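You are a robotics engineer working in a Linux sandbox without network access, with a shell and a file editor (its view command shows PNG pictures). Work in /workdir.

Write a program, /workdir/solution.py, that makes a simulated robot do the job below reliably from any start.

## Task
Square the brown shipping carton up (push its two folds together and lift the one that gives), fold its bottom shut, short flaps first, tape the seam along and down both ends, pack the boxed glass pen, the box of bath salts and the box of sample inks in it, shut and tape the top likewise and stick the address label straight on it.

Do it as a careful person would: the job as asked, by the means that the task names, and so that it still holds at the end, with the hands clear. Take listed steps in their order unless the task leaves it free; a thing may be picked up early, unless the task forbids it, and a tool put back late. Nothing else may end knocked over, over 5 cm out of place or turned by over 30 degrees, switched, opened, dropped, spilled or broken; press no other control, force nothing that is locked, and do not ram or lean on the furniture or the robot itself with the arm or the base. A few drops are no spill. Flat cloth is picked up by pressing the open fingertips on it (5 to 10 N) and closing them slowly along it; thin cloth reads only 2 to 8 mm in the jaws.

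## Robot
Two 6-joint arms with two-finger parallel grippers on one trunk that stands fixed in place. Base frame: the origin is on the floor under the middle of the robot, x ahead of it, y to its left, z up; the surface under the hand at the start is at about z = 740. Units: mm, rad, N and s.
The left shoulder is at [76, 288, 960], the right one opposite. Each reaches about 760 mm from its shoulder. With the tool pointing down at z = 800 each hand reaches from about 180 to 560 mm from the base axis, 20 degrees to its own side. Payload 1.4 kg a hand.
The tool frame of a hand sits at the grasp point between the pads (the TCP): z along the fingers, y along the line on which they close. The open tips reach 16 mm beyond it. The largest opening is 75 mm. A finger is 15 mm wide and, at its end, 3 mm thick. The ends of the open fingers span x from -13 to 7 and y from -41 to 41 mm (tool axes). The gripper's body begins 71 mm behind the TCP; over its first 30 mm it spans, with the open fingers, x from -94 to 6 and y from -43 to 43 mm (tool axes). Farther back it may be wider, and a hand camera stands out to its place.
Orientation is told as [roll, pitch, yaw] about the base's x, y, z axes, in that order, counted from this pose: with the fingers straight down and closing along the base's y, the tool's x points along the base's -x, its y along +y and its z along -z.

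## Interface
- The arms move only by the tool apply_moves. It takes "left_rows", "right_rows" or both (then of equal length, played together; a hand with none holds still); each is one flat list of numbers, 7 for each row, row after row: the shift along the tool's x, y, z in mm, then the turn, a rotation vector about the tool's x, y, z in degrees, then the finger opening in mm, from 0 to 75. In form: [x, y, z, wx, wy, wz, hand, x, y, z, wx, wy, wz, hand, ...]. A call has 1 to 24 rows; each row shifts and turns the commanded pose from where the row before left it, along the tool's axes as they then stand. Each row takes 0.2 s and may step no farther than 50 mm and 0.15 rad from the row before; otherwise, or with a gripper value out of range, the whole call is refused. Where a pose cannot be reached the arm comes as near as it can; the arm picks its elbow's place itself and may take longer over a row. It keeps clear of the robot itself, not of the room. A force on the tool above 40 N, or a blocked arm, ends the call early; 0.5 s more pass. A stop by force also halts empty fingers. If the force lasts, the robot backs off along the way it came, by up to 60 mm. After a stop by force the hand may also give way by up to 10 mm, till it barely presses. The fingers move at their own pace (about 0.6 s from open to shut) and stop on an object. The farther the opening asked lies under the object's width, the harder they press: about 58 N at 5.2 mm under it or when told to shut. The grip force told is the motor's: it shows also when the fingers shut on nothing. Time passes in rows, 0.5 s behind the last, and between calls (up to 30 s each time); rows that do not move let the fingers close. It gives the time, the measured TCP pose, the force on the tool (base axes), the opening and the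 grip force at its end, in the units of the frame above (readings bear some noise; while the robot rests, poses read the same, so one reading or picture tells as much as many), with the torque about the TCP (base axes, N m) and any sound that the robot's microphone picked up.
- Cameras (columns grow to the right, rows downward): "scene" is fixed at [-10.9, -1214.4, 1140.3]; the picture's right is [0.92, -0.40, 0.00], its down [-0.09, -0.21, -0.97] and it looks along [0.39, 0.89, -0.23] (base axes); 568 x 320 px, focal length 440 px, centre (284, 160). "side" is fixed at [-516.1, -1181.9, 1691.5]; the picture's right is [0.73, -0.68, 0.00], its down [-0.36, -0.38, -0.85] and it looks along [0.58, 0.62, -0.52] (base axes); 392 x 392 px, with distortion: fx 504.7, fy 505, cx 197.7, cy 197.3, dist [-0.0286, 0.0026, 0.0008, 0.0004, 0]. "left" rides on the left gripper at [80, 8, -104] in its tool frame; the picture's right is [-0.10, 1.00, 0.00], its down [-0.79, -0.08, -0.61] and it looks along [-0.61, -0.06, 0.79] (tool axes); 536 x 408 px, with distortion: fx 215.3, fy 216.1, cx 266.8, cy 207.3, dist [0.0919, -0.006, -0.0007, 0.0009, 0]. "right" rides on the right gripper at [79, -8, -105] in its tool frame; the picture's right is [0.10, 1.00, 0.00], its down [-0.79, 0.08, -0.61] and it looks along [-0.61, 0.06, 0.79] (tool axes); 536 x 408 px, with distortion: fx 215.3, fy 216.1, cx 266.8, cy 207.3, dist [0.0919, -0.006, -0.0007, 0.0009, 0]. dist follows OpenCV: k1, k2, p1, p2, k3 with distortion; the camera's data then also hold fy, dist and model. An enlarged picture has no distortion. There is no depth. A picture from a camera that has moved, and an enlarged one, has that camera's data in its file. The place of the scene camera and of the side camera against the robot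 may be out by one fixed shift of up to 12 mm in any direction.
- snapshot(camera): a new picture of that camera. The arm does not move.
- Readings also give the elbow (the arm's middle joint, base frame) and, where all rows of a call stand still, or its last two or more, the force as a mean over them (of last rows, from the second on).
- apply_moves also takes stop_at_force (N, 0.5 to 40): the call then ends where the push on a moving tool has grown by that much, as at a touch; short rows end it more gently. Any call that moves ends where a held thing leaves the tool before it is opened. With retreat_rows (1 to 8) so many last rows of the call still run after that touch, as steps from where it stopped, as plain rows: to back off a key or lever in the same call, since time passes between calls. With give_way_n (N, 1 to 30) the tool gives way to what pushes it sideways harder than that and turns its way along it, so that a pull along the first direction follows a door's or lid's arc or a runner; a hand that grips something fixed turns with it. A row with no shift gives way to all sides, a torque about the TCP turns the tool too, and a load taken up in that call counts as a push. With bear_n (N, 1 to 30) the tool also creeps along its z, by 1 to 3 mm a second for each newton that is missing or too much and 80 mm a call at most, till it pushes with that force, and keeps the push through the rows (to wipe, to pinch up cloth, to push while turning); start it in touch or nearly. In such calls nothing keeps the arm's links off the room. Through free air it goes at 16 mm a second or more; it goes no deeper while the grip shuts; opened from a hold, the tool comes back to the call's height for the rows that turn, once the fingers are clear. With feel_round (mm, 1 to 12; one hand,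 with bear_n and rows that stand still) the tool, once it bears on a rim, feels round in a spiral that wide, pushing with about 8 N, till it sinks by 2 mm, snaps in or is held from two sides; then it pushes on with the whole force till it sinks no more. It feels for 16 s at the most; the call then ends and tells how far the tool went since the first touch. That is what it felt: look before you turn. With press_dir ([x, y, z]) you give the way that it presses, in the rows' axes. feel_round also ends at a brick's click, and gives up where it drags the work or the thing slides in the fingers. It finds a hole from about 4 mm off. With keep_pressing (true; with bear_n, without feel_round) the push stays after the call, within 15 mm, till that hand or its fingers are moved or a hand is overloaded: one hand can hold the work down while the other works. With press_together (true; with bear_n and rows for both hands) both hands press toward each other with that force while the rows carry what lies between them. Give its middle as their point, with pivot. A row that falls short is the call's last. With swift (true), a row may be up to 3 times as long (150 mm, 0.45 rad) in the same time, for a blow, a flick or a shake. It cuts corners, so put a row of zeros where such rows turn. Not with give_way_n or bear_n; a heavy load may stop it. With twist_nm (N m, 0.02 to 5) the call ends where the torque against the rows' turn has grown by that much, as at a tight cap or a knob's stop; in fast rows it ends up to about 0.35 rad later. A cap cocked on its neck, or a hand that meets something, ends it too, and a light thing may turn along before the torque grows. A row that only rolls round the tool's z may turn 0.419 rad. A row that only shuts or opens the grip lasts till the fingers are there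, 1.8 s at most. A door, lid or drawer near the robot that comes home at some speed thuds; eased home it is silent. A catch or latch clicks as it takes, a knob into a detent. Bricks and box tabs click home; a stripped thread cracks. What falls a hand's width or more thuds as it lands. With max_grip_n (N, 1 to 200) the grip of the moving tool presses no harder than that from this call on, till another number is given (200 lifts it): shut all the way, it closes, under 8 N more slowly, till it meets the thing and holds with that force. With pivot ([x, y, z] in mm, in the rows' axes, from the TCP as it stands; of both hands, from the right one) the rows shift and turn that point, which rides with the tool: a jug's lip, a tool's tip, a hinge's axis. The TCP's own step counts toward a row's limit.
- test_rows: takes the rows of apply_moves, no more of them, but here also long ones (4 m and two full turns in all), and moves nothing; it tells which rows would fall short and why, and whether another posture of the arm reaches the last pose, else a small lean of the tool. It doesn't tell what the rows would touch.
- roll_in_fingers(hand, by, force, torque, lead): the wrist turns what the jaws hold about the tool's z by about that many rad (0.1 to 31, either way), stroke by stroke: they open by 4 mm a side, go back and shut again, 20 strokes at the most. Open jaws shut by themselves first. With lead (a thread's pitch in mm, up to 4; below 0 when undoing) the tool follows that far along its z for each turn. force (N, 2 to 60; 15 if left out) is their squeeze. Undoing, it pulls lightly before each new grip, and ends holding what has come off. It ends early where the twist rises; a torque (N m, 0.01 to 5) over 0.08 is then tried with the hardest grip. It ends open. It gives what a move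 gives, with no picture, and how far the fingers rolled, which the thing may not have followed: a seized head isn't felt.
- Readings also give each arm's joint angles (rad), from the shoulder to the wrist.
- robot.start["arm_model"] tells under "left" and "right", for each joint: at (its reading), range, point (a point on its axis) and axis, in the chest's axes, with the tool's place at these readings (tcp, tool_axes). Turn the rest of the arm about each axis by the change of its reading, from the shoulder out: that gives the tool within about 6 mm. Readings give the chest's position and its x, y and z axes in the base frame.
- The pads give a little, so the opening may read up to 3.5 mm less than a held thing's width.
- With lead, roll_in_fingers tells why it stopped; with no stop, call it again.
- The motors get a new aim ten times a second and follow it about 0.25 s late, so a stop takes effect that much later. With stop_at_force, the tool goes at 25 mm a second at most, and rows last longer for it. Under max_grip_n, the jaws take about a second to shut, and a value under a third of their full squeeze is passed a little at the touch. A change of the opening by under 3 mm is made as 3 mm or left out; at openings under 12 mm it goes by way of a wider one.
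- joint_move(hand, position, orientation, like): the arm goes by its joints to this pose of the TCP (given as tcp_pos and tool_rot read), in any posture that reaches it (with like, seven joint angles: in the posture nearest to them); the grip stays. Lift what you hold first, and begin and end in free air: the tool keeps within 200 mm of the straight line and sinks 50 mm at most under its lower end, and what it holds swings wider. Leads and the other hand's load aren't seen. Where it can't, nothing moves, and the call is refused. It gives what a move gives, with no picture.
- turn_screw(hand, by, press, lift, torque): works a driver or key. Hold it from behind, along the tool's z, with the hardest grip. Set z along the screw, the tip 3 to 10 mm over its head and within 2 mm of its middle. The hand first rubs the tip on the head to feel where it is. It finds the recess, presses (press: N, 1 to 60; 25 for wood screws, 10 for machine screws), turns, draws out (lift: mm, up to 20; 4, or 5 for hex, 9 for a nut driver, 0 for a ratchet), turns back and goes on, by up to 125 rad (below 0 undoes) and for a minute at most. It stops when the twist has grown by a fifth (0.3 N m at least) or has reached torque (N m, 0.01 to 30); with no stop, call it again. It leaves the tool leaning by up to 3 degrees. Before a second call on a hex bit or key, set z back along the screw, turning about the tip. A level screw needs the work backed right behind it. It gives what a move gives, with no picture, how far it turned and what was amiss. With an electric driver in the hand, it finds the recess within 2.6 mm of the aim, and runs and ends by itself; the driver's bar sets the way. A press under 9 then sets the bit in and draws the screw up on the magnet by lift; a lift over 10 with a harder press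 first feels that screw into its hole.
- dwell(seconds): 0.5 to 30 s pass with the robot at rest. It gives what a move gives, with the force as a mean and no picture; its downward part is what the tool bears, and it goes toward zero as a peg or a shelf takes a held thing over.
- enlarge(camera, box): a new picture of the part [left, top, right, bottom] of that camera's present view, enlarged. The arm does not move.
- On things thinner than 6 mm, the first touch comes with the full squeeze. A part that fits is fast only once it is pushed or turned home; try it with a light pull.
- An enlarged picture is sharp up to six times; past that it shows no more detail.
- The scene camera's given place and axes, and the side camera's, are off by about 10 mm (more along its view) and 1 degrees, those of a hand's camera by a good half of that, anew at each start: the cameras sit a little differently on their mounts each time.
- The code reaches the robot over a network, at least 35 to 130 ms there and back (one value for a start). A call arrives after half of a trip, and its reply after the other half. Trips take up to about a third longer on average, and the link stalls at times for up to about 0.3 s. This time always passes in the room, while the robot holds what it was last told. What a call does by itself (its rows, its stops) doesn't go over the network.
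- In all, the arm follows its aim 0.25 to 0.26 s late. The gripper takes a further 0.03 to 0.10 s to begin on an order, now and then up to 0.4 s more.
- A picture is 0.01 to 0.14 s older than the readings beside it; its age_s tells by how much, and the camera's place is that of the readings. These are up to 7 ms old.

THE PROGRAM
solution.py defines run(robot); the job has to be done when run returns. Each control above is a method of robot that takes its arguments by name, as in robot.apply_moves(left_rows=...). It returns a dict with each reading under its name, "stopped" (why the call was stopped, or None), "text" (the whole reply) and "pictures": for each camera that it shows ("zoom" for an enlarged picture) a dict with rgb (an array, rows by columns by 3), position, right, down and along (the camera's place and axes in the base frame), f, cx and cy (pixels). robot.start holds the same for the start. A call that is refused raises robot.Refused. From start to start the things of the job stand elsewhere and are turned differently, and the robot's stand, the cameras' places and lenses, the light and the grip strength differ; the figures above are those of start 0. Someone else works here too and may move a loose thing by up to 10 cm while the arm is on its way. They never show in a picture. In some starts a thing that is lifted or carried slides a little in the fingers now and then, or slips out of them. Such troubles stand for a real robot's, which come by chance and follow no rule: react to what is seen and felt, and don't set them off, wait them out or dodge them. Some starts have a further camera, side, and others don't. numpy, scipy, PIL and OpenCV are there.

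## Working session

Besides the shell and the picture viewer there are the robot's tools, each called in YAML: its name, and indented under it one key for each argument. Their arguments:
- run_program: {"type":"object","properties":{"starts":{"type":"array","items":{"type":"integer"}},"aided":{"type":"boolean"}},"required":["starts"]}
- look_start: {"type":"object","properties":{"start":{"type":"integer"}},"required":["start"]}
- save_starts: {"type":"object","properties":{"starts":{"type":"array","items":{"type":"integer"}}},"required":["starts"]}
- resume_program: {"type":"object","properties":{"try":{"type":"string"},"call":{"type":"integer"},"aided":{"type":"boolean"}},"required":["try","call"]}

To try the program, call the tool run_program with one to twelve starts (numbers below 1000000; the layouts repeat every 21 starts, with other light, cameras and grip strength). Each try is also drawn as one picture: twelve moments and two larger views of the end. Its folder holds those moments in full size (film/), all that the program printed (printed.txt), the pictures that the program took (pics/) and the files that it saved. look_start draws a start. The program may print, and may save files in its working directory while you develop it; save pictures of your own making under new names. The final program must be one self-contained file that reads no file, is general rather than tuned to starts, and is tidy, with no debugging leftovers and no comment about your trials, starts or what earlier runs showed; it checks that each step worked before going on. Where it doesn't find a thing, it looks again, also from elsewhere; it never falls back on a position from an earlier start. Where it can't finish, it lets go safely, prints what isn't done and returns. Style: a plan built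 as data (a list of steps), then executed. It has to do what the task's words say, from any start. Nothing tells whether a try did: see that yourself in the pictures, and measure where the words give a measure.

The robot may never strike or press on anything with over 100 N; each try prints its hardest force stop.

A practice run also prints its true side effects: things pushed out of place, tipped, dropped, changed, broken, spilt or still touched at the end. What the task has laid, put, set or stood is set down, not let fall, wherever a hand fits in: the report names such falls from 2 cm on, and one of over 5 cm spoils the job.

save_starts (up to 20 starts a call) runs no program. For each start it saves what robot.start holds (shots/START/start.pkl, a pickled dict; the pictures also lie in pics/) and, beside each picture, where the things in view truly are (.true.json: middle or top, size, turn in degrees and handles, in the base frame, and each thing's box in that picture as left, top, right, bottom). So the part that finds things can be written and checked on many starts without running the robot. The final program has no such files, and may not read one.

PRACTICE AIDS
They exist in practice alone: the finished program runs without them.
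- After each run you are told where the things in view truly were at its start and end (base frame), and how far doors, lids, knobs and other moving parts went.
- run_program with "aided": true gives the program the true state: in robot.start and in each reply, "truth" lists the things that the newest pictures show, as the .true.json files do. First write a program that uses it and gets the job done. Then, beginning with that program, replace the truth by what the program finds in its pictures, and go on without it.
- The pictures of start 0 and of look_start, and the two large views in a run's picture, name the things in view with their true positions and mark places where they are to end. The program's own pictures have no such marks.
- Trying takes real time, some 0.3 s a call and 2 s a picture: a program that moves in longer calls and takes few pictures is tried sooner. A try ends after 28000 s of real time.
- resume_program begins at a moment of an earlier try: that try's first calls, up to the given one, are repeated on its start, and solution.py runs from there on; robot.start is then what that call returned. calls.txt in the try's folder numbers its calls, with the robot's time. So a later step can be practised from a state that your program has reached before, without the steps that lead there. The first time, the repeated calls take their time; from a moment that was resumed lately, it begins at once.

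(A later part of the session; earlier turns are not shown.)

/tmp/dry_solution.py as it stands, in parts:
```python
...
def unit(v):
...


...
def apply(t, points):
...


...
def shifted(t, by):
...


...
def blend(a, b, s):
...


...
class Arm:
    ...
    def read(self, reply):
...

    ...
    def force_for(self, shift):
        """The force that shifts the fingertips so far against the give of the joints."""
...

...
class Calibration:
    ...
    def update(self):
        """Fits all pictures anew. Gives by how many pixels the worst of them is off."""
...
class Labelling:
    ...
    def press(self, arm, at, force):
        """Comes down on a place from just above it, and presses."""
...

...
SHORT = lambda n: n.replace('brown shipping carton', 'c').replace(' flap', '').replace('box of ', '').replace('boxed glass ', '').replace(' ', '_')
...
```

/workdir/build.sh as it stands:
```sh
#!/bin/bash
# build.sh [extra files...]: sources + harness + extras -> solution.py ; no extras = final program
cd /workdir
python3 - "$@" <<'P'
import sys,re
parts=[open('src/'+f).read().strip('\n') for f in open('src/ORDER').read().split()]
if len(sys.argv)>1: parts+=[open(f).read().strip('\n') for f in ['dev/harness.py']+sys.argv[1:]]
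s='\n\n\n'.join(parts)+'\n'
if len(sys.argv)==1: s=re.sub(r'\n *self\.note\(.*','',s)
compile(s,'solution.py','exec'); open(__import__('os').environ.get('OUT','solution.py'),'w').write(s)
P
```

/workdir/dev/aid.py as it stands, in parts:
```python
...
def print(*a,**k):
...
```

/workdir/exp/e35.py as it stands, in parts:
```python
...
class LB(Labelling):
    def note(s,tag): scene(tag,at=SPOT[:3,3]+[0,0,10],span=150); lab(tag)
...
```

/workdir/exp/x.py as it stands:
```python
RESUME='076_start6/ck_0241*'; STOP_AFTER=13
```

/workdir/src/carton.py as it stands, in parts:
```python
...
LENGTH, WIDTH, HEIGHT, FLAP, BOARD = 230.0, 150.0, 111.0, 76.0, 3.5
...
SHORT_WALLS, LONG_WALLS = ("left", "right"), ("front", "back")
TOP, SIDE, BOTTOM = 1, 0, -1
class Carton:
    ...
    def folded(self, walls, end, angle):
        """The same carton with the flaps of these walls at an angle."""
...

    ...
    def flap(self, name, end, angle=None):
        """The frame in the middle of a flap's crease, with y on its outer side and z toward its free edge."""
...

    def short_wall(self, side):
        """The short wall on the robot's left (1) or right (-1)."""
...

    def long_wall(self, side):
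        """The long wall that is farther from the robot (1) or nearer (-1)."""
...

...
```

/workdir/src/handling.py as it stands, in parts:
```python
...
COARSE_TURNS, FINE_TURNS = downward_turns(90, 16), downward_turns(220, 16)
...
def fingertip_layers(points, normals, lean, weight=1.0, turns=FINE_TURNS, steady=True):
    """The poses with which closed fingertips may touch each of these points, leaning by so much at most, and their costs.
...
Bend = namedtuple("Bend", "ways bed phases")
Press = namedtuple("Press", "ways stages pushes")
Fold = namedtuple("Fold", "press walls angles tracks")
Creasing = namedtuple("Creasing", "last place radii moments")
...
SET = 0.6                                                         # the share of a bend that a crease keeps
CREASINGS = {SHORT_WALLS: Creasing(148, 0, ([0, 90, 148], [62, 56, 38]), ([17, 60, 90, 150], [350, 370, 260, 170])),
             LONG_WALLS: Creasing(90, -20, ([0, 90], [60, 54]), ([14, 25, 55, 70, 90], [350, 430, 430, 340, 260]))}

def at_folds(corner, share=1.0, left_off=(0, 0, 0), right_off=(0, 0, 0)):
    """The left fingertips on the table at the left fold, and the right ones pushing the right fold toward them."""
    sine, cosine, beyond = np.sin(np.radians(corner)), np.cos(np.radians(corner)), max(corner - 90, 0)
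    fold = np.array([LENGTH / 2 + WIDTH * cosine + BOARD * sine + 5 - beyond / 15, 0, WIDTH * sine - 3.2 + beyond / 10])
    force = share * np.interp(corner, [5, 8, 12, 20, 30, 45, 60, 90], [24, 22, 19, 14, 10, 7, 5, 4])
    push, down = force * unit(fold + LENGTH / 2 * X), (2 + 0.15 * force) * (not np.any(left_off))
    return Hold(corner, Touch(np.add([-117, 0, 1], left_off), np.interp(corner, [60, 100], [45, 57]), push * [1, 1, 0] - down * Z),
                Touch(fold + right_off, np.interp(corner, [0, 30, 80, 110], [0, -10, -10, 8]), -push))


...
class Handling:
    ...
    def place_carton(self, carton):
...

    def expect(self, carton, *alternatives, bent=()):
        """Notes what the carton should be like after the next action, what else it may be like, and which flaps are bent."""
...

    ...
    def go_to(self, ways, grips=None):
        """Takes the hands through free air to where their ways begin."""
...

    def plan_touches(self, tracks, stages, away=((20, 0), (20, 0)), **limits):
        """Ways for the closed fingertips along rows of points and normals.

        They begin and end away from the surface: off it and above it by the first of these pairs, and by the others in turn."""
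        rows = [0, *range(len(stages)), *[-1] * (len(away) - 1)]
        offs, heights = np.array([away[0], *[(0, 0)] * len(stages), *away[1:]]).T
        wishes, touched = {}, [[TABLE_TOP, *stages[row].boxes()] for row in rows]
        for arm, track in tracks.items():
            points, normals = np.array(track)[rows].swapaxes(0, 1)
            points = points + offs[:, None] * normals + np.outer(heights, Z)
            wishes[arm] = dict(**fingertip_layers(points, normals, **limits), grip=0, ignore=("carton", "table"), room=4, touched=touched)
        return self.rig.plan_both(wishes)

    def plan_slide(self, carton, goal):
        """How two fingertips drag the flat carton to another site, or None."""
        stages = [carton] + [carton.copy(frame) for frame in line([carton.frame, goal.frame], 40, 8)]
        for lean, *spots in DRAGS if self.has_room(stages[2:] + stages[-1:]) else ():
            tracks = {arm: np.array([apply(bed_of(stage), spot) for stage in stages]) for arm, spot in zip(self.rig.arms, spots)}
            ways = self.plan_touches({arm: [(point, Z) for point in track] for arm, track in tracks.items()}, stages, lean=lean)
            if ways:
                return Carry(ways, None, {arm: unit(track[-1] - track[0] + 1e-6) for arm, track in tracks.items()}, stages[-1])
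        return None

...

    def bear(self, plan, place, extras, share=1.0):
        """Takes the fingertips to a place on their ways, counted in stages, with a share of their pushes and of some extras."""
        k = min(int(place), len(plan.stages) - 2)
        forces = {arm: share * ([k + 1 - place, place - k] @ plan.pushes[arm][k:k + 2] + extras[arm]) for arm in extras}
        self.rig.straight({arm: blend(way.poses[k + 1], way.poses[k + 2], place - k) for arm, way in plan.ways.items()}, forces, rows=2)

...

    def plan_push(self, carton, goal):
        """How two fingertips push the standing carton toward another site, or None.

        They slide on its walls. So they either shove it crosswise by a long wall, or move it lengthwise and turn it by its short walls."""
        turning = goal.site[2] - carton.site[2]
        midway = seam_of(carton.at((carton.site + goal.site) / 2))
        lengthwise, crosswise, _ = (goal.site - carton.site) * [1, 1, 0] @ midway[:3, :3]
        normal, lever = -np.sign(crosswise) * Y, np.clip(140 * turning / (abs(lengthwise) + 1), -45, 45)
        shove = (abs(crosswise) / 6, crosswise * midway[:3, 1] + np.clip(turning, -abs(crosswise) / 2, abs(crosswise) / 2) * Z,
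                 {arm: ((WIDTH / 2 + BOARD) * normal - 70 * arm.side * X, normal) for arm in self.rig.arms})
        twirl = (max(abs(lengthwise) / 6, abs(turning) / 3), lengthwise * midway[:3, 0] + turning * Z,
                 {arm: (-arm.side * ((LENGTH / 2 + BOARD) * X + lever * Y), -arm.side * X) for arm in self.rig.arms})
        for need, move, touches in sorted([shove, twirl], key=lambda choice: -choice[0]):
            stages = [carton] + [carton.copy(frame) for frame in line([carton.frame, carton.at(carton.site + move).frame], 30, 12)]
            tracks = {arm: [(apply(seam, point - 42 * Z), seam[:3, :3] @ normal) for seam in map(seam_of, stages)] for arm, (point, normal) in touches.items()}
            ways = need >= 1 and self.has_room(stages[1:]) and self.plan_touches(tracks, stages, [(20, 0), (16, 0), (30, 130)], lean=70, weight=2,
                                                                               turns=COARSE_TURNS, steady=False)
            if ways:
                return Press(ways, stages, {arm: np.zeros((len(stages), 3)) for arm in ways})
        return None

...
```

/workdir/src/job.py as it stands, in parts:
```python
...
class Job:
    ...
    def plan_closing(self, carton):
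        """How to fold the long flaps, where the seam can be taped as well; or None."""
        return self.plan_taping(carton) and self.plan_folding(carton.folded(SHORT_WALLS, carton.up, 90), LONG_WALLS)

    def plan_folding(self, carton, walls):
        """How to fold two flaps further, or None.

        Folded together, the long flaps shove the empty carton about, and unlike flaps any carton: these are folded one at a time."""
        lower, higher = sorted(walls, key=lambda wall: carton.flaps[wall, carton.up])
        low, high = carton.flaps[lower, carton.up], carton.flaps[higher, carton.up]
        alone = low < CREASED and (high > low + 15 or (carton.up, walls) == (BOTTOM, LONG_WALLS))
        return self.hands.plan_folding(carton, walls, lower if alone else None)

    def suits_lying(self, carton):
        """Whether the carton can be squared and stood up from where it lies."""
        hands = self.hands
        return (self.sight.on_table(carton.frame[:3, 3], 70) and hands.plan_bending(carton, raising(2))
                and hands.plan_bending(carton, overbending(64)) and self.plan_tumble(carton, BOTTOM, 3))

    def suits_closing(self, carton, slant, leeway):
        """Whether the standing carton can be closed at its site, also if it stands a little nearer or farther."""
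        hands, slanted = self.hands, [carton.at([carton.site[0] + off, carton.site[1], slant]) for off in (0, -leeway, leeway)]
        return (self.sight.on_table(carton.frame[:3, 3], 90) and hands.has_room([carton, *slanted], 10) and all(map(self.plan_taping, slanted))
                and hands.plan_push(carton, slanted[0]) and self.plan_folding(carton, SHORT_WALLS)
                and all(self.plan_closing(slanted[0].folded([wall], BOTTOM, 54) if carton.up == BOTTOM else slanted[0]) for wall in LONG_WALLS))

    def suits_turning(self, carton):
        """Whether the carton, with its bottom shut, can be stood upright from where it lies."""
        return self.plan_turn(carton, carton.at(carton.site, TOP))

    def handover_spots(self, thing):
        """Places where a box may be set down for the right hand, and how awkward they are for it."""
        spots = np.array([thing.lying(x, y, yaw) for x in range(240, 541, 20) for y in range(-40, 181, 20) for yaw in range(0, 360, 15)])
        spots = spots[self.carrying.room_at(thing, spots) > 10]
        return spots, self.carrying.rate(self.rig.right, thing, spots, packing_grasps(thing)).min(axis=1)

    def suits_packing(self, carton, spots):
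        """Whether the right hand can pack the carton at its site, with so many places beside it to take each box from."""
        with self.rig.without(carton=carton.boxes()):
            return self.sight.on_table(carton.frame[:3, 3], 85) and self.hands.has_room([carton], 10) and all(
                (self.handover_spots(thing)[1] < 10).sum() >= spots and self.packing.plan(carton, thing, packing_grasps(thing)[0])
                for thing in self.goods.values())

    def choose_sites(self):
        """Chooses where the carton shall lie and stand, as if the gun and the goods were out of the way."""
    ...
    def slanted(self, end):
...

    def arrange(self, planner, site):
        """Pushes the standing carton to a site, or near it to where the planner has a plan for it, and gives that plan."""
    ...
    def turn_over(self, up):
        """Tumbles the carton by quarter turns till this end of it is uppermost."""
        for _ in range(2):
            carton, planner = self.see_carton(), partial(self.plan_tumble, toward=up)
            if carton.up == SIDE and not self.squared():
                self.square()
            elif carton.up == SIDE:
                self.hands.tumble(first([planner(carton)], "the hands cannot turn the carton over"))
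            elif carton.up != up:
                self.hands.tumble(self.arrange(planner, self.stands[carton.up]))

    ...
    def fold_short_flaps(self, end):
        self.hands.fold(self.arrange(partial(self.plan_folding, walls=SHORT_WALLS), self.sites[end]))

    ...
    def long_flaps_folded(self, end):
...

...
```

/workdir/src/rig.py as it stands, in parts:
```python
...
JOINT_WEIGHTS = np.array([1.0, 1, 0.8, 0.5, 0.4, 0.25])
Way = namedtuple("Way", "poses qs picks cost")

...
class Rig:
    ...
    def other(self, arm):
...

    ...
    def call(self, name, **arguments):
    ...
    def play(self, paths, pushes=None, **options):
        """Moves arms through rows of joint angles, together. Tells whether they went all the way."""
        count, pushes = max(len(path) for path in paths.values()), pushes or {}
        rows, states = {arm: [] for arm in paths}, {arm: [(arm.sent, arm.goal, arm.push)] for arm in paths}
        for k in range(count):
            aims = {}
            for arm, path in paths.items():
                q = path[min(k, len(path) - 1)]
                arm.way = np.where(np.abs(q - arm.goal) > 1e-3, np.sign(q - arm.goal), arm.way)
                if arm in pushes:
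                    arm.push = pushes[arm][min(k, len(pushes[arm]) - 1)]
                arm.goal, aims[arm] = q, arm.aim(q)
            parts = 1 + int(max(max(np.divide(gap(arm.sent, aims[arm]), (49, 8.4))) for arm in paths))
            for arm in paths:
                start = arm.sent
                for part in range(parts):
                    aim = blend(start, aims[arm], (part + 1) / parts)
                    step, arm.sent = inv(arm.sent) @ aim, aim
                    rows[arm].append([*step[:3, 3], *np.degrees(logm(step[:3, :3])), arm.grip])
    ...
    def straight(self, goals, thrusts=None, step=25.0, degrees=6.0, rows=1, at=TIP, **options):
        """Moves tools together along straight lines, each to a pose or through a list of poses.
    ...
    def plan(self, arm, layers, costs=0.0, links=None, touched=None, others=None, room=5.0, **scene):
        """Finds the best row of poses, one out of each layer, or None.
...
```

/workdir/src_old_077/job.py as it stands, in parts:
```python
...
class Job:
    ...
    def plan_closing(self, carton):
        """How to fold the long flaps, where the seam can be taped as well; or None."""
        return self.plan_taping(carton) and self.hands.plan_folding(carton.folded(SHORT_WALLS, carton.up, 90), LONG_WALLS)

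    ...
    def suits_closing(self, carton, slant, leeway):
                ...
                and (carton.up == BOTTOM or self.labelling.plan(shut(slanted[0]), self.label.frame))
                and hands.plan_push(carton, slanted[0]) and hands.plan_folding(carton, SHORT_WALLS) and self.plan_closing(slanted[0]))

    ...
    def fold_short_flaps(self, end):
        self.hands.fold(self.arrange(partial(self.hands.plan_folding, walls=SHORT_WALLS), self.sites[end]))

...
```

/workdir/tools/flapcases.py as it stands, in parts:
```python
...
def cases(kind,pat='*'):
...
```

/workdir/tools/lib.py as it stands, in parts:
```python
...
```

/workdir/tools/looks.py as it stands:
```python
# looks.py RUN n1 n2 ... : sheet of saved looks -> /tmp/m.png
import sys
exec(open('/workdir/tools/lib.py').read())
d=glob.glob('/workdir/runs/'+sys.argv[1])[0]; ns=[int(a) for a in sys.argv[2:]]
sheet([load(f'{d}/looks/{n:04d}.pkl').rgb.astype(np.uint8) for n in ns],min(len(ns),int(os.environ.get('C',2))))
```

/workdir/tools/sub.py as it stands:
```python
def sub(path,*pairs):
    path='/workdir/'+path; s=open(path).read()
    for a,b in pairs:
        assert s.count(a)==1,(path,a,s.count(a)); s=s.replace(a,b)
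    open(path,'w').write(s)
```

```bash
cd /workdir
python3 - <<'P'
exec(open('/workdir/tools/sub.py').read())
s=open('src/handling.py').read()
a=s.index("    def bear(self"); b=s.index("    def plan_push(self")
s=s[:a]+'''    def bear(self, plan, places, extras, share=1.0):
        """Takes the fingertips to places on their ways, counted in stages, with a share of their pushes and of some extras."""
        goals, forces = {}, {}
        for arm, place in places.items():
            k, poses = min(int(place), len(plan.stages) - 2), plan.ways[arm].poses
            goals[arm] = blend(poses[k + 1], poses[k + 2], place - k)
            forces[arm] = share * ([k + 1 - place, place - k] @ plan.pushes[arm][k:k + 2] + extras[arm])
        self.rig.straight(goals, forces, rows=2)

    def work_along(self, plan, parts, within, hold=0):
        """Takes the fingertips through the stages in so many steps each, pushing as hard as it takes to keep within so many mm of
        their ways, but never lifting the carton. Gives the place that they have got to and the extras to their pushes."""
        self.go_to(plan.ways)
        extras, last = {arm: np.zeros(3) for arm in plan.ways}, len(plan.stages) - 1
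        for place in [*np.linspace(0, last, int(last * parts) + 1), *[last] * hold]:
            bracing = [arm for arm, since in plan.braces.items() if place > since]
            extras.update(dict.fromkeys(bracing, 0 * Z))
            for _ in range(4):
                self.bear(plan, dict.fromkeys(extras, place), extras)
                lags = {arm: np.minimum(arm.lag(), [99, 99, 99 * (arm.thrust[2] < 0.5)]) for arm in extras if arm not in bracing}
                for arm, lag in lags.items():
                    extras[arm] = np.clip(extras[arm] + 0.6 * arm.force_for(lag), -9, [9, 9, extras[arm][2] - arm.thrust[2] + 0.8])
                worst = max(map(np.linalg.norm, lags.values()))
                self.note("borne", place, *(arm.thrust for arm in extras))
                if worst < within * (0.57 if place == last else 1):
                    break
            if worst > 14:
                return place - 0.01, extras
            if place == last and hold:
                self.rig.call("dwell", seconds=2)
        return last, extras

'''+s[b:]
a=s.index("    def plan_folding(self")
s=s[:a]+'''    def plan_folding(self, carton, walls):
        """How the closed fingertips fold the upper flaps of the short or the long walls, or None.

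        The short flaps are folded together. Of the long ones, the first is folded while the other hand holds the carton low on the
        second flap, and the second while the first is held down."""
        end, arms, braces = carton.up, self.rig.arms, {}
        wall_of = {arm: carton.short_wall(arm.side) if walls == SHORT_WALLS else carton.long_wall(arm.side) for arm in arms}
        starts = {arm: min(carton.flaps[wall, end], 80) for arm, wall in wall_of.items()}
        creasing, leans = CREASINGS[walls], dict.fromkeys(arms, 80)
        strokes = {arm: stroke(creasing, min(starts.values()) if walls == SHORT_WALLS else starts[arm]) for arm in arms}
        if walls == LONG_WALLS:
            second, leader = sorted(arms, key=lambda arm: starts[arm] - 8 * arm.side)
            holding = [[starts[second] + 1.4 * push, 34, push] for angle, _, force in strokes[leader] for push in [force * np.cos(np.radians(angle))]]
            braces[leader], leans[leader] = len(holding) - 1, [80] * len(holding) + [36] * len(strokes[second])
            strokes = {leader: np.vstack([strokes[leader], [[90, 54, 14]] * len(strokes[second])]), second: np.vstack([holding, strokes[second]])}
        angles, tracks, pushes = {arm: strokes[arm][:, 0] for arm in arms}, {}, {}
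        for arm in arms:
            faces = np.array([carton.flap(wall_of[arm], end, angle) for angle in angles[arm]])
            tracks[arm] = [(apply(face, [creasing.place * arm.side, BOARD / 2, radius]), face[:3, 1]) for face, radius in zip(faces, strokes[arm][:, 1])]
            pushes[arm] = -faces[:, :3, 1] * strokes[arm][:, 2:]
        for arm, since in braces.items():
            pushes[arm][since:] -= pushes[self.rig.other(arm)][since:] * [1, 1, 0]
        stages = [carton.folded([wall_of[arms[0]]], end, ours).folded([wall_of[arms[1]]], end, theirs) for ours, theirs in zip(*angles.values())]
        ways = self.plan_touches(tracks, stages, leans, [(14, 0), (0, 0)], weight=4, turns=COARSE_TURNS, steady=False)
        return ways and Fold(Press(ways, stages, pushes, braces), wall_of, angles, tracks)

    def fold(self, plan, hold=3):
        """Folds flaps step by step, holds them for their creases to set, and lets them spring back. Tells whether they went all the way."""
        (press, wall_of, angles, tracks), carton = plan, self.carton
        self.expect(carton.folded(wall_of.values(), carton.up, SET * max(map(max, angles.values()))), bent=[(wall, carton.up) for wall in wall_of.values()])
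        place, extras = self.work_along(press, 2.3, 7, hold)
        self.note("folded", place)
        places, backs = np.linspace(0, place, 200), {}
        for arm, wall in wall_of.items():
            passed = np.interp(places, range(len(press.stages)), angles[arm])
            resting = max(SET * passed[-1], passed[0])
            backs[arm] = [max(places[passed <= angle], default=0) for angle in np.linspace(passed[-1], resting - 6, 5)[1:]]
            carton = carton.folded([wall], carton.up, resting)
        for k, share in enumerate((0.6, 0.3, 0.1, 0)):
            self.bear(press, {arm: back[k] for arm, back in backs.items()}, extras, share)
        self.place_carton(carton)
        self.rig.straight({arm: shifted(arm.target, 22 * unit(0.7 * Z + track[round(backs[arm][-1])][1])) for arm, track in tracks.items()})
        return place == len(press.stages) - 1
'''
open('src/handling.py','w').write(s)
sub('src/handling.py',
('Press = namedtuple("Press", "ways stages pushes")','Press = namedtuple("Press", "ways stages pushes braces", defaults=[{}])'),
('Fold = namedtuple("Fold", "press walls angles tracks")','Fold = namedtuple("Fold", "press wall_of angles tracks")'),
('''def at_folds(corner,''','''def stroke(creasing, start):
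    """Rows of a flap's angle, the fingertips' distance from its crease and their force, for folding it on from an angle."""
    angles = np.linspace(start, creasing.last, 2 + int((creasing.last - start) / 18))
    radii, moments = np.interp(angles, *creasing.radii), np.interp(angles, *creasing.moments)
    return np.column_stack([angles, radii, moments * np.minimum((angles - start) / (15 + 0.4 * start), 1) / radii])


def at_folds(corner,'''),
('def plan_touches(self, tracks, stages, away=((20, 0), (20, 0)), **limits):','def plan_touches(self, tracks, stages, leans, away=((20, 0), (20, 0)), **limits):'),
('"""Ways for the closed fingertips along rows of points and normals.\n','"""Ways for the closed fingertips along rows of points and normals, leaning by so much at most.\n'),
('''            wishes[arm] = dict(**fingertip_layers(points, normals, **limits)''','''            lean = np.broadcast_to(leans[arm], len(stages))[rows, None]
            wishes[arm] = dict(**fingertip_layers(points, normals, lean, **limits)'''),
('in tracks.items()}, stages, lean=lean)','in tracks.items()}, stages, dict.fromkeys(tracks, lean))'),
('''self.plan_touches(tracks, stages, [(20, 0), (16, 0), (30, 130)], lean=70, weight=2,
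                                                                               turns=COARSE_TURNS, steady=False)''','''self.plan_touches(
                tracks, stages, dict.fromkeys(tracks, 70), [(20, 0), (16, 0), (30, 130)], weight=2, turns=COARSE_TURNS, steady=False)'''))
sub('src/rig.py',
('''                if arm in pushes:
                    arm.push''','''                arm.lead = arm.lead * np.exp(-np.abs(q - arm.goal) / FADING)
                if arm in pushes:
                    arm.push'''),
('Way = namedtuple(','FADING = 0.025                                                    # the turn of a joint, in rad, after which its correction is stale\nWay = namedtuple('))
s=open('src/job.py').read()
a=s.index("    def plan_folding(self"); b=s.index("    def suits_lying")
open('src/job.py','w').write(s[:a]+s[b:])
sub('src/job.py',
('and self.plan_folding(carton.folded(SHORT','and self.hands.plan_folding(carton.folded(SHORT'),
('''and self.plan_folding(carton, SHORT_WALLS)
                and all(self.plan_closing(slanted[0].folded([wall], BOTTOM, 54) if carton.up == BOTTOM else slanted[0]) for wall in LONG_WALLS))''','''and hands.plan_folding(carton, SHORT_WALLS) and self.plan_closing(slanted[0]))'''),
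('partial(self.plan_folding, walls','partial(self.hands.plan_folding, walls'),
('''        for _ in range(2):
            if not self.long_flaps_folded(end) and not self.hands.fold(self.arrange(self.plan_closing, self.slanted(end))):
                self.fold_short_flaps(end)''','''        if not self.hands.fold(self.arrange(self.plan_closing, self.slanted(end))) and not self.long_flaps_folded(end):
            self.fold_short_flaps(end)'''))
P
grep -n "plan_touches" src/*.py | cut -c1-160; grep -n "def folded" -A6 src/carton.py; grep -n "def long_wall" -A4 src/carton.py; cat tools/dr.sh; cat tools/flapcases.py
```

```text
src/handling.py:141:    def plan_touches(self, tracks, stages, leans, away=((20, 0), (20, 0)), **limits):
src/handling.py:160:            ways = self.plan_touches({arm: [(point, Z) for point in track] for arm, track in tracks.items()}, stages, dict.fromkeys(tracks, 
src/handling.py:288:            ways = need >= 1 and self.has_room(stages[1:]) and self.plan_touches(
src/handling.py:325:        ways = self.plan_touches(tracks, stages, leans, [(14, 0), (0, 0)], weight=4, turns=COARSE_TURNS, steady=False)
39:    def folded(self, walls, end, angle):
40-        """The same carton with the flaps of these walls at an angle."""
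41-        return Carton(self.frame, self.corner, {**self.flaps, **{(wall, end): angle for wall in walls}})
42-
43-    def wall(self, name):
44-        """The frame in the middle of a wall's board, with y pointing out of the carton and z toward its top."""
45-        across = rot(Z, -self.corner)[:, 0]
60:    def long_wall(self, side):
61-        """The long wall that is farther from the robot (1) or nearer (-1)."""
62-        return max(LONG_WALLS, key=lambda name: side * self.wall(name)[0, 3])
63-
64-    def panels(self):
#!/bin/bash
# dr.sh N... : dry runs of the current sources, P at a time, short report
cd /workdir
OUT=/tmp/dry_solution.py ./build.sh dev/aid.py
printf "%s\n" "$@" | xargs -P ${P:-2} -I{} sh -c 'timeout 900 python3 tools/dry.py {} why > /tmp/dry_{}.txt 2>&1'
for n in "$@"; do echo "[$n] $(grep -o "sites .*" /tmp/dry/$n/log.txt | tr -d ' ')"; uniq /tmp/dry_$n.txt | tail -${T:-5} | cut -c1-170; done
exec(open('/workdir/tools/lib.py').read())
def cases(kind,pat='*'):
    for f in sorted(glob.glob(f'/workdir/runs/{pat}/cases/*_{kind}.pkl')):
        try:
            c=load(f); d=f.split('/cases')[0]; c['pics']=[load(f'{d}/looks/{n:04d}.pkl') for n in c['looks']]; c['f']=f[14:]; yield c
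        except Exception as e: pass
```

```bash
cd /workdir && (time STOP=12 T=8 tools/dr.sh 6) 2>&1 | tail -14; cat > /tmp/fc.py <<'E'
exec(open('/workdir/tools/flapcases.py').read())
for c in cases('carton','079*'):
    if c['flaps']:
        print(c['f'],c['flaps'],c['looks'])
        for fl in c['flaps']: print(fl,c['true'].flaps[fl],c['found'].flaps[fl])
E
python3 /tmp/fc.py; grep -n "def sheet" -A14 tools/lib.py | cut -c1-200
```

```text
[6] sites{1:[450,-165,3],-1:[430,-170,3],0:[410.0,-200.0,-5.0]}{1:40,-1:40}{1:[450.0,-165.0,3.0],-1:[430.0,-170.0,3.0]}[450-1653]
stopped after step 12
6 dry: robot s 450 cpu s 46

real	0m46.622s
user	0m45.591s
sys	0m0.842s
079_start6/cases/0300_carton.pkl [('front', -1)] [298, 300]
('front', -1) 1.4 52.0
```

```bash
cd /workdir && python3 tools/looks.py 079_start6 298 300 && cat tools/lib.py | cut -c1-200 | head -40; ./build.sh dev/aid.py exp/x.py
```

```text
import pickle,sys,glob,json,os
for _f in open('/workdir/src/ORDER').read().split(): exec(compile(open('/workdir/src/'+_f).read(),_f,'exec'))
exec(open('/workdir/dev/harness.py').read())
class FakeRobot:
    class Refused(Exception): pass
    def __init__(s,n): s.start=pickle.load(open(f'/workdir/shots/{n}/start.pkl','rb'))
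def truth_of(n):
    return {SHORT(t['name']):t for f in glob.glob(f'/workdir/shots/{n}/pics/*.true.json') for t in json.load(open(f))['things']}
def carton_of(t):
    if 'c' in t: return flat(*t['c']['centre'][:2],t['c']['yaw'])
    w=t.get('c_back_wall') or t['c_right_wall']; yaw=heading(-np.array(w['axis']))-90
    T=flat(*w['pivot'][:2],yaw); return T@pose([-265 if 'c_back_wall' in t else -115,0,0])
_J=Job; exec(open('/workdir/exp/common.py').read()); Job=_J
```

View /tmp/m.png

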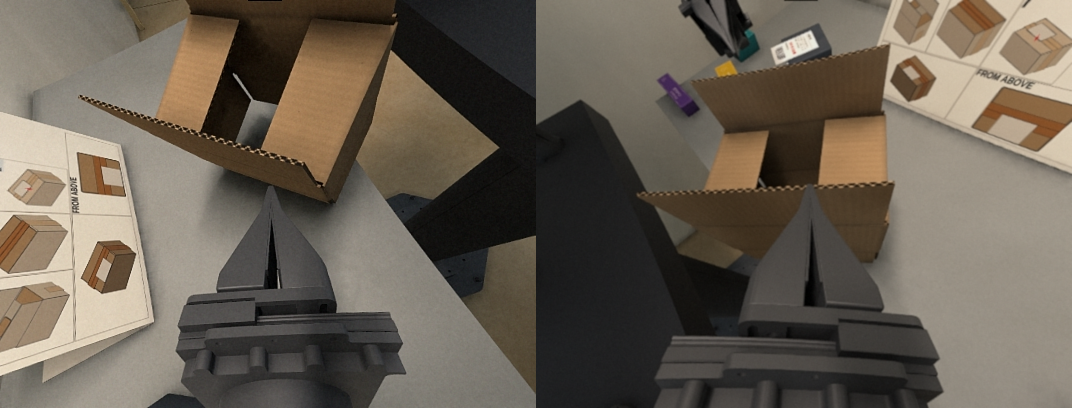

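resume_program:
  try: "076_start6"
  call: 241
  aided: true

```text
start 6: the program ran to its end; ended at 609 s after 81 calls; force stops 0; side effects: po carton back bottom is still touched; picture: runs/080_start6/film.png
truly, at the start (base frame, mm): brown shipping carton middle [482.0, -117.0, 742.0], turned -86.0 degrees; boxed glass pen middle [393.0, 162.0, 756.0], turned -112.0 degrees; brown shipping carton inside top [432.0, -120.0, 818.0], turned -86.0 degrees; box of bath salts middle [511.0, 323.0, 760.0], turned -104.0 degrees; box of sample inks middle [547.0, 114.0, 762.0], turned -52.0 degrees; address label middle [663.0, 167.0, 815.0], turned -115.0 degrees; brown shipping carton left bottom flap middle [389.0, -83.0, 748.0], turned to 0.0 degrees (shut 90.0, open 0.0); brown shipping carton front bottom flap middle [388.0, -123.0, 742.0], turned to 0.0 degrees (shut 90.0, open 0.0); brown shipping carton left wall middle [479.0, -77.0, 748.0], turned to 2.0 degrees (shut 90.0, open 0.0); brown shipping carton back bottom flap middle [398.0, -273.0, 751.0], turned to 0.0 degrees (shut 90.0, open 0.0); brown shipping carton right bottom flap middle [405.0, -313.0, 744.0], turned to -0.0 degrees (shut 90.0, open 0.0); brown shipping carton back wall middle [492.0, -266.0, 751.0], turned to 178.0 degrees (shut 90.0, open 0.0); brown shipping carton left top flap middle [568.0, -71.0, 748.0], turned to 0.0 degrees (shut 90.0, open 0.0); label feeder middle [686.0, 156.0, 777.0], turned -115.0 degrees; brown shipping carton front top flap middle [575.0, -110.0, 742.0], turned to 0.0 degrees (shut 90.0, open 0.0); brown shipping carton right wall middle [495.0, -307.0, 744.0], turned to 2.0 degrees (shut 90.0, open 0.0)
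truly, at the end (base frame, mm): brown shipping carton middle [468.0, -154.0, 871.0], turned -5.0 degrees; boxed glass pen middle [361.0, 425.0, 756.0], turned -90.0 degrees; brown shipping carton inside top [474.0, -78.0, 921.0], turned -5.0 degrees; box of bath salts middle [511.0, 323.0, 760.0], turned -104.0 degrees; box of sample inks middle [628.0, 420.0, 762.0], turned -1.0 degrees; address label middle [663.0, 167.0, 815.0], turned -115.0 degrees; brown shipping carton back bottom flap middle [485.0, -14.0, 963.0], turned to 18.2 degrees (shut 90.0, open 0.0); brown shipping carton left bottom flap middle [398.0, -72.0, 924.0], turned to 89.1 degrees (shut 90.0, open 0.0); brown shipping carton front bottom flap middle [470.0, -124.0, 950.0], turned to 53.1 degrees (shut 90.0, open 0.0); brown shipping carton back wall middle [486.0, -2.0, 871.0], turned to 91.8 degrees (shut 90.0, open 0.0); brown shipping carton right bottom flap middle [555.0, -84.0, 925.0], turned to 88.0 degrees (shut 90.0, open 0.0); brown shipping carton left wall middle [360.0, -67.0, 871.0], turned to 88.2 degrees (shut 90.0, open 0.0); brown shipping carton right wall middle [593.0, -88.0, 871.0], turned to 88.2 degrees (shut 90.0, open 0.0); brown shipping carton back top flap middle [486.0, -3.0, 778.0], turned to 1.9 degrees (shut 90.0, open 0.0); brown shipping carton left top flap middle [361.0, -67.0, 782.0], turned to 0.5 degrees (shut 90.0, open 0.0); brown shipping carton front top flap middle [468.0, -154.0, 778.0], turned to -0.3 degrees (shut 90.0, open 0.0)
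truly, parts that move: brown shipping carton left bottom flap turns from 90 (shut) to 0 (open) degrees: 0 at the start, 0 to 90 on the way, 89.1 at the end; brown shipping carton front bottom flap turns from 90 (shut) to 0 (open) degrees: 0 at the start, 0 to 90.3 on the way, 53.1 at the end; brown shipping carton left wall turns from 90 (shut) to 0 (open) degrees: 2 at the start, 2 to 91.6 on the way, 88.2 at the end; brown shipping carton back bottom flap turns from 90 (shut) to 0 (open) degrees: 0 at the start, 0 to 38.1 on the way, 18.2 at the end; brown shipping carton right bottom flap turns from 90 (shut) to 0 (open) degrees: -0 at the start, -0 to 90 on the way, 88 at the end; brown shipping carton back wall turns from 90 (shut) to 0 (open) degrees: 178 at the start, 88.4 to 178 on the way, 91.8 at the end; brown shipping carton left top flap turns from 90 (shut) to 0 (open) degrees: 0 at the start, 0 to 0.5 on the way, 0.5 at the end; brown shipping carton front top flap turns from 90 (shut) to 0 (open) degrees: 0 at the start, -2.3 to 9.2 on the way, -0.3 at the end
tape the bottom: the hands cannot turn the carton
tape the bottom: the hands cannot turn the carton
tape the bottom: the hands cannot turn the carton
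tape the bottom: the hands cannot turn the carton
tape the bottom: the hands cannot turn the carton
stopped after step 12
```

```bash
cd /workdir && sed -n '/STEP 11/,$p' runs/080_start6/log.txt | awk 'NR>14' | sed 's/up-1.00 //; s/, /,/g' | cut -c1-190
```

```text
266 516s   . arrived l[ 1.8 -1.7  6.2] r[-0.3  0.7  0. ] | [428.0,-170.8,39.5] c91.1 [0,88,0,89] [0,0,1,0]
267 517s   . borne 0.0 [0.0,0.0,0.0] [0.0,0.0,0.0] l[ 0.   1.4 -8.7] r[ 0.4 -0.6 -3.1] | [428.0,-170.5,39.4] c91.1 [0,88,0,89] [0,0,1,0]
268 518s   . borne 0.0 [-1.1,-0.7,0.8] [0.1,-0.3,0.8] l[ 0.9  0.8 -3.7] r[ 1.2 -0.3 -2.3] | [428.4,-170.3,39.3] c91.1 [0,88,0,89] [0,0,1,0]
269 519s   . borne 0.4 [0.2,0.5,0.2] [-1.9,-2.1,0.4] l[-0.8  0.7 -3.1] r[-1.1 -0.8 -5.2] | [428.6,-170.2,40.0] c90.9 [5,88,2,89] [0,0,1,0]
270 520s   . borne 0.9 [1.4,1.7,0.2] [-3.6,-3.9,0.3] l[-1.9 -0.  -3.7] r[-3.  -1.3 -6.5] | [428.9,-170.0,40.2] c90.9 [10,88,5,89] [0,0,1,0]
271 521s   . borne 0.9 [1.7,1.9,0.6] [-3.4,-4.0,0.6] l[-1.7  0.1 -3.5] r[-1.3 -1.  -4.1] | [429.1,-169.9,40.3] c90.9 [11,88,5,89] [0,0,1,0]
272 522s   . borne 1.3 [3.6,3.5,-1.0] [-3.8,-4.6,0.5] l[ 2.  -0.5 -2.9] r[-2.1 -0.5 -5.1] | [432.2,-169.5,39.5] c90.7 [15,88,7,89] [0,0,1,0]
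273 523s   . borne 1.8 [3.6,3.5,-1.3] [-4.3,-4.5,0.6] l[ 3.1 -0.5 -3.5] r[-2.1  0.6 -3. ] | [432.9,-169.3,39.3] c90.7 [22,88,8,89] [0,0,1,0]
274 524s   . borne 2.2 [3.6,3.3,-1.9] [-4.7,-4.1,0.6] l[ 1.7  0.  -3. ] r[-2.   0.8 -2.2] | [432.5,-169.2,39.2] c91.0 [29,88,8,89] [0,0,1,0]
275 525s   . borne 2.7 [3.3,2.8,-2.4] [-4.6,-3.7,0.8] l[ 0.3  0.5 -3.3] r[-2.4  1.  -2.1] | [432.1,-168.5,39.3] c91.6 [36,88,8,89] [0,0,1,0]
276 526s   . borne 3.1 [2.9,2.2,-2.8] [-4.1,-3.5,0.9] l[ 0.3  0.2 -3. ] r[-1.5  0.2  0. ] | [432.2,-168.4,39.3] c91.6 [43,88,8,89] [0,0,1,0]
277 527s   . borne 3.6 [2.7,2.0,-3.5] [-3.6,-3.1,1.0] l[ 0.9 -0.1 -1.5] r[-0.7 -0.4  1.8] | [432.6,-168.8,39.2] c91.4 [49,88,7,89] [0,0,1,0]
278 528s   . borne 4.0 [2.6,2.1,-4.6] [-3.1,-2.5,1.0] l[ 1.7 -1.2  0.6] r[1.1 0.2 0.9] | [432.6,-169.5,39.2] c90.8 [58,88,6,89] [1,0,1,0]
279 529s   . borne 4.4 [1.8,1.4,-4.4] [-2.7,-1.5,0.9] l[ 1.2 -1.5 -0.2] r[0.9 0.1 1.7] | [432.6,-169.5,39.2] c90.8 [64,88,6,89] [1,0,1,0]
280 530s   . borne 4.9 [1.1,1.0,-4.5] [-2.2,-0.4,0.9] l[ 2.  -0.6  0.2] r[1.1 0.7 1.2] | [432.6,-169.5,39.3] c90.8 [70,89,5,89] [1,0,1,0]
281 531s   . borne 5.3 [0.5,0.5,-4.3] [-2.0,0.4,0.9] l[ 1.8 -1.2  0. ] r[1.3 1.2 2.2] | [432.6,-169.6,39.3] c90.8 [76,89,4,89] [1,0,1,0]
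282 532s   . borne 5.8 [0.0,-0.0,-4.4] [-1.8,1.3,0.8] l[ 1.7 -0.6  0.6] r[2.4 1.1 2.6] | [432.2,-169.9,39.3] c90.9 [82,89,3,89] [1,0,1,0]
283 533s   . borne 6.2 [0.0,0.0,-6.9] [-1.8,1.8,0.8] l[ 0.4  0.1 -4.6] r[ 1.9  0.5 -1.5] | [431.0,-170.5,39.3] c91.1 [90,90,2,90] [2,0,1,0]
284 534s   . borne 6.7 [0.0,0.0,-10.9] [-1.8,1.8,0.8] l[ -2.4   1.4 -11.1] r[ 1.3 -0.6 -2.3] | [430.4,-171.0,39.3] c91.1 [90,90,2,90] [3,0,0,0]
285 535s   . borne 7.1 [0.5,0.4,-14.0] [-1.9,0.8,0.6] l[ -1.5   3.1 -12.3] r[ 2.1 -0.4 -2.3] | [430.4,-171.0,39.3] c91.1 [90,90,2,90] [3,0,0,0]
286 536s   . borne 7.6 [2.6,2.2,-14.0] [-3.6,-1.9,-0.3] l[-0.1  4.2 -9.5] r[ 2.2  0.4 -2.3] | [430.4,-171.1,39.3] c91.1 [90,90,7,90] [3,0,0,0]
287 537s   . borne 7.6 [2.6,2.2,-14.0] [-3.2,-3.1,0.5] l[-0.6  3.1 -9.6] r[ 2.   0.4 -2.3] | [430.3,-171.3,39.2] c91.0 [90,90,8,90] [3,0,0,0]
288 538s   . borne 7.6 [2.6,2.2,-14.0] [-2.8,-3.9,0.8] l[ 0.   2.9 -9.9] r[ 2.   0.  -2.4] | [430.3,-171.2,39.3] c90.8 [90,90,8,90] [3,0,0,0]
289 539s   . borne 8.0 [4.7,3.9,-14.0] [-4.7,-6.5,-0.1] l[ 0.2  3.  -8.5] r[ 2.3  0.4 -2.3] | [430.0,-171.7,39.4] c90.8 [90,90,14,90] [3,0,0,0]
290 540s   . borne 8.0 [4.7,3.9,-14.0] [-4.5,-7.2,0.6] l[ 0.1  2.5 -9.1] r[ 1.7 -0.2 -1.9] | [429.5,-172.4,39.3] c90.6 [90,90,14,90] [4,0,0,0]
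291 542s   . borne 8.4 [4.7,3.9,-14.0] [-4.3,-7.9,-0.5] l[ 3.5  1.9 -6.2] r[ 0.1 -1.3 -2.7] | [429.1,-174.3,39.2] c89.6 [90,90,18,90] [5,0,0,0]
292 543s   . borne 8.4 [4.7,3.9,-14.0] [-4.6,-8.2,0.0] l[ 2.4  0.6 -6.5] r[-0.7 -2.  -2.4] | [428.5,-175.5,39.2] c89.4 [90,90,18,90] [6,0,0,0]
293 544s   . borne 8.9 [4.6,3.9,-14.0] [-4.8,-8.1,-0.5] l[ 5.   1.7 -4.3] r[-1.8 -2.9 -2.6] | [427.5,-176.9,39.4] c89.0 [90,90,22,90] [7,0,0,0]
294 545s   . borne 9.3 [4.2,3.5,-14.0] [-4.9,-7.8,-1.0] l[ 5.   1.1 -0.9] r[-4.2 -5.4 -3.1] | [425.2,-179.3,39.3] c88.6 [90,90,26,90] [9,0,0,0]
295 546s   . borne 9.8 [3.7,3.1,-14.0] [-4.8,-7.4,-1.7] l[-21.3 -20.8  19. ] r[ 0.2 -1.6 -2.5] | [429.8,-175.6,39.3] c88.6 [90,90,38,90] [5,0,4,0]
296 547s   . borne 9.8 [3.7,3.1,-14.0] [-3.6,-3.5,-2.6] l[-17.6 -17.   17.7] r[ 3.3  0.7 -2.4] | [432.8,-173.2,39.3] c88.6 [90,90,38,90] [2,0,7,0]
297 548s   . borne 9.8 [3.7,3.1,-14.0] [-2.5,-0.5,-3.5] l[-12.5 -13.4  16.7] r[ 6.1  3.3 -2.6] | [435.8,-170.6,39.2] c88.6 [90,90,38,90] [0,0,10,0]
298 549s   . borne 9.8 [3.7,3.1,-14.0] [-1.8,1.8,-4.4] l[-7.6 -9.6 15.5] r[ 9.1  5.6 -2.8] | [438.5,-168.6,39.3] c88.6 [90,90,38,90] [-2,0,12,0]
298 549s   . folded 9.8 l[-7.6 -9.6 15.5] r[ 9.1  5.6 -2.8] | [438.5,-168.6,39.3] c88.6 [90,90,38,90] [-2,0,12,0]
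307 562s   seen [475.9,-78.6,85.0] c87.9 [54,88,54,88] [0,0,2,3] cpu2
307 562s   true [473.4,-77.4,84.8] c88.2 [53,88,20,89] [0,0,2,0] BAD
307 562s   end True cpu9
307 562s CHECKPOINT s12
307 562s STEP 12 tape the bottom
307 562s PRINT tape the bottom: the hands cannot turn the carton @ tape>arrange>first
310 573s PRINT tape the bottom: the hands cannot turn the carton @ tape>arrange>first
313 582s PRINT tape the bottom: the hands cannot turn the carton @ tape>arrange>first
316 591s PRINT tape the bottom: the hands cannot turn the carton @ tape>arrange>first
319 600s PRINT tape the bottom: the hands cannot turn the carton @ tape>arrange>first
322 609s   end False cpu27
322 609s PRINT stopped after step 12 @ run><lambda>>work
```

```bash
cd /workdir && grep -n "force_for" src/*.py | cut -c1-80; grep -n "trace" dev/harness.py | cut -c1-420; sed -n '/def plan_push/,/def plan_folding/p' src/handling.py | grep -n "Press\|offs"; awk '$1>=262 && $1<=268' runs/080_start6/trace.txt | cut -c1-200;  awk '$1>=283 && $1<=286' runs/080_start6/trace.txt | cut -c1-200
```

```text
src/arm.py:166:    def force_for(self, shift):
src/handling.py:262:                    extras[arm] = np.clip(extras[arm] + 0.6 
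2:import pickle, os, sys, time, traceback, io
116:def _call_traced(self,name,**k):
119:        fr=[f.name for f in traceback.extract_stack()[:-1] if f.filename.endswith('solution.py') and f.name not in('play','run','call')]
120:        with open('trace.txt','a') as h:
123:Rig.call=_call_traced
128:        fr=[f.name for f in traceback.extract_stack()[:-1] if f.filename.endswith('solution.py') and f.name not in('run','watch','<listcomp>')]
19:                return Press(ways, stages, {arm: np.zeros((len(stages), 3)) for arm in ways})
27:        offs = {arm: way.poses[int(place) + 1][:3, 3] - way.poses[-3, :3, 3] for arm, way in plan.ways.items()}
28:        self.rig.straight({arm: pose(offs[arm]) @ way.poses[-2:] for arm, way in plan.ways.items()})
262 506s +2.3 fingers><lambda>>_ | l [ 342  -18 1025] e[ 0.2  1.6 -2.7] 0.5d L0.0 F[1 0 2] w0 | r [ 396 -258 1042] e[-1.3  2.1 -2.1] 0.5d L0.0 F[2 0 1] w0 
263 510s +2.6 travel><lambda>>_ | r [ 348 -216  986] e[ 0.8  0.  -0.5] 0.2d L0.0 F[ 2 -3  0] w0 
264 514s +2.3 travel><lambda>>_ | l [494 -93 963] e[1.4 0.6 1.5] 0.6d L0.0 F[-4  2  2] w0 
265 515s +0.6 settle><lambda>>_ | l [491 -94 960] e[-1.   0.5 -1.3] 0.4d L0.9 F[-9  3  0] w0 
266 516s +0.6 settle><lambda>>_ | l [494 -96 967] e[ 1.8 -1.7  6.2] 0.7d L0.5 F[10 -3  0] w0 | r [ 347 -216  987] e[-0.3  0.7  0. ] 0.3d L0.4 F[ 1  2 -1] w0 
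267 517s +0.8 straight><lambda>>_ | l [ 481 -102  952] e[ 0.   1.4 -8.7] 1.0d L0.1 F[10 -3 -1] w0 | r [ 358 -208  984] e[ 0.4 -0.6 -3.1] 0.7d L0.0 F[-4 -2 -2] w0 
268 518s +1.3 straight><lambda>>_ | l [ 482 -102  957] e[ 0.9  0.8 -3.7] 0.2d L0.1 F[ 6 -3 -2] w0 | r [ 359 -208  985] e[ 1.2 -0.3 -2.3] 0.6d L0.0 F[-2 -2 -3] w0 
283 533s +1.5 straight><lambda>>_ | l [ 482 -103  962] e[ 0.4  0.1 -4.6] 0.6d L0.0 F[-5  1 -1] w0 | r [ 404 -170  928] e[ 1.9  0.5 -1.5] 0.6d L0.0 F[-3 -1  5] w0 
284 534s +1.5 straight><lambda>>_ | l [ 479 -102  967] e[ -2.4   1.4 -11.1] 1.8d L0.0 F[ 0 -1 -3] w0 | r [ 403 -171  927] e[ 1.3 -0.6 -2.3] 0.6d L0.0 F[-1  0 10] w0 
285 535s +1.4 straight><lambda>>_ | l [ 478 -101  974] e[ -1.5   3.1 -12.3] 2.3d L0.0 F[ 1  0 -3] w0 | r [ 404 -171  927] e[ 2.1 -0.4 -2.3] 0.6d L0.0 F[-1  0 13] w0 
286 536s +1.5 straight><lambda>>_ | l [ 474 -105  976] e[-0.1  4.2 -9.5] 2.0d L0.0 F[16  0  0] w0 | r [ 404 -170  927] e[ 2.2  0.4 -2.3] 0.6d L0.0 F[-4 -3 14] w0 
```

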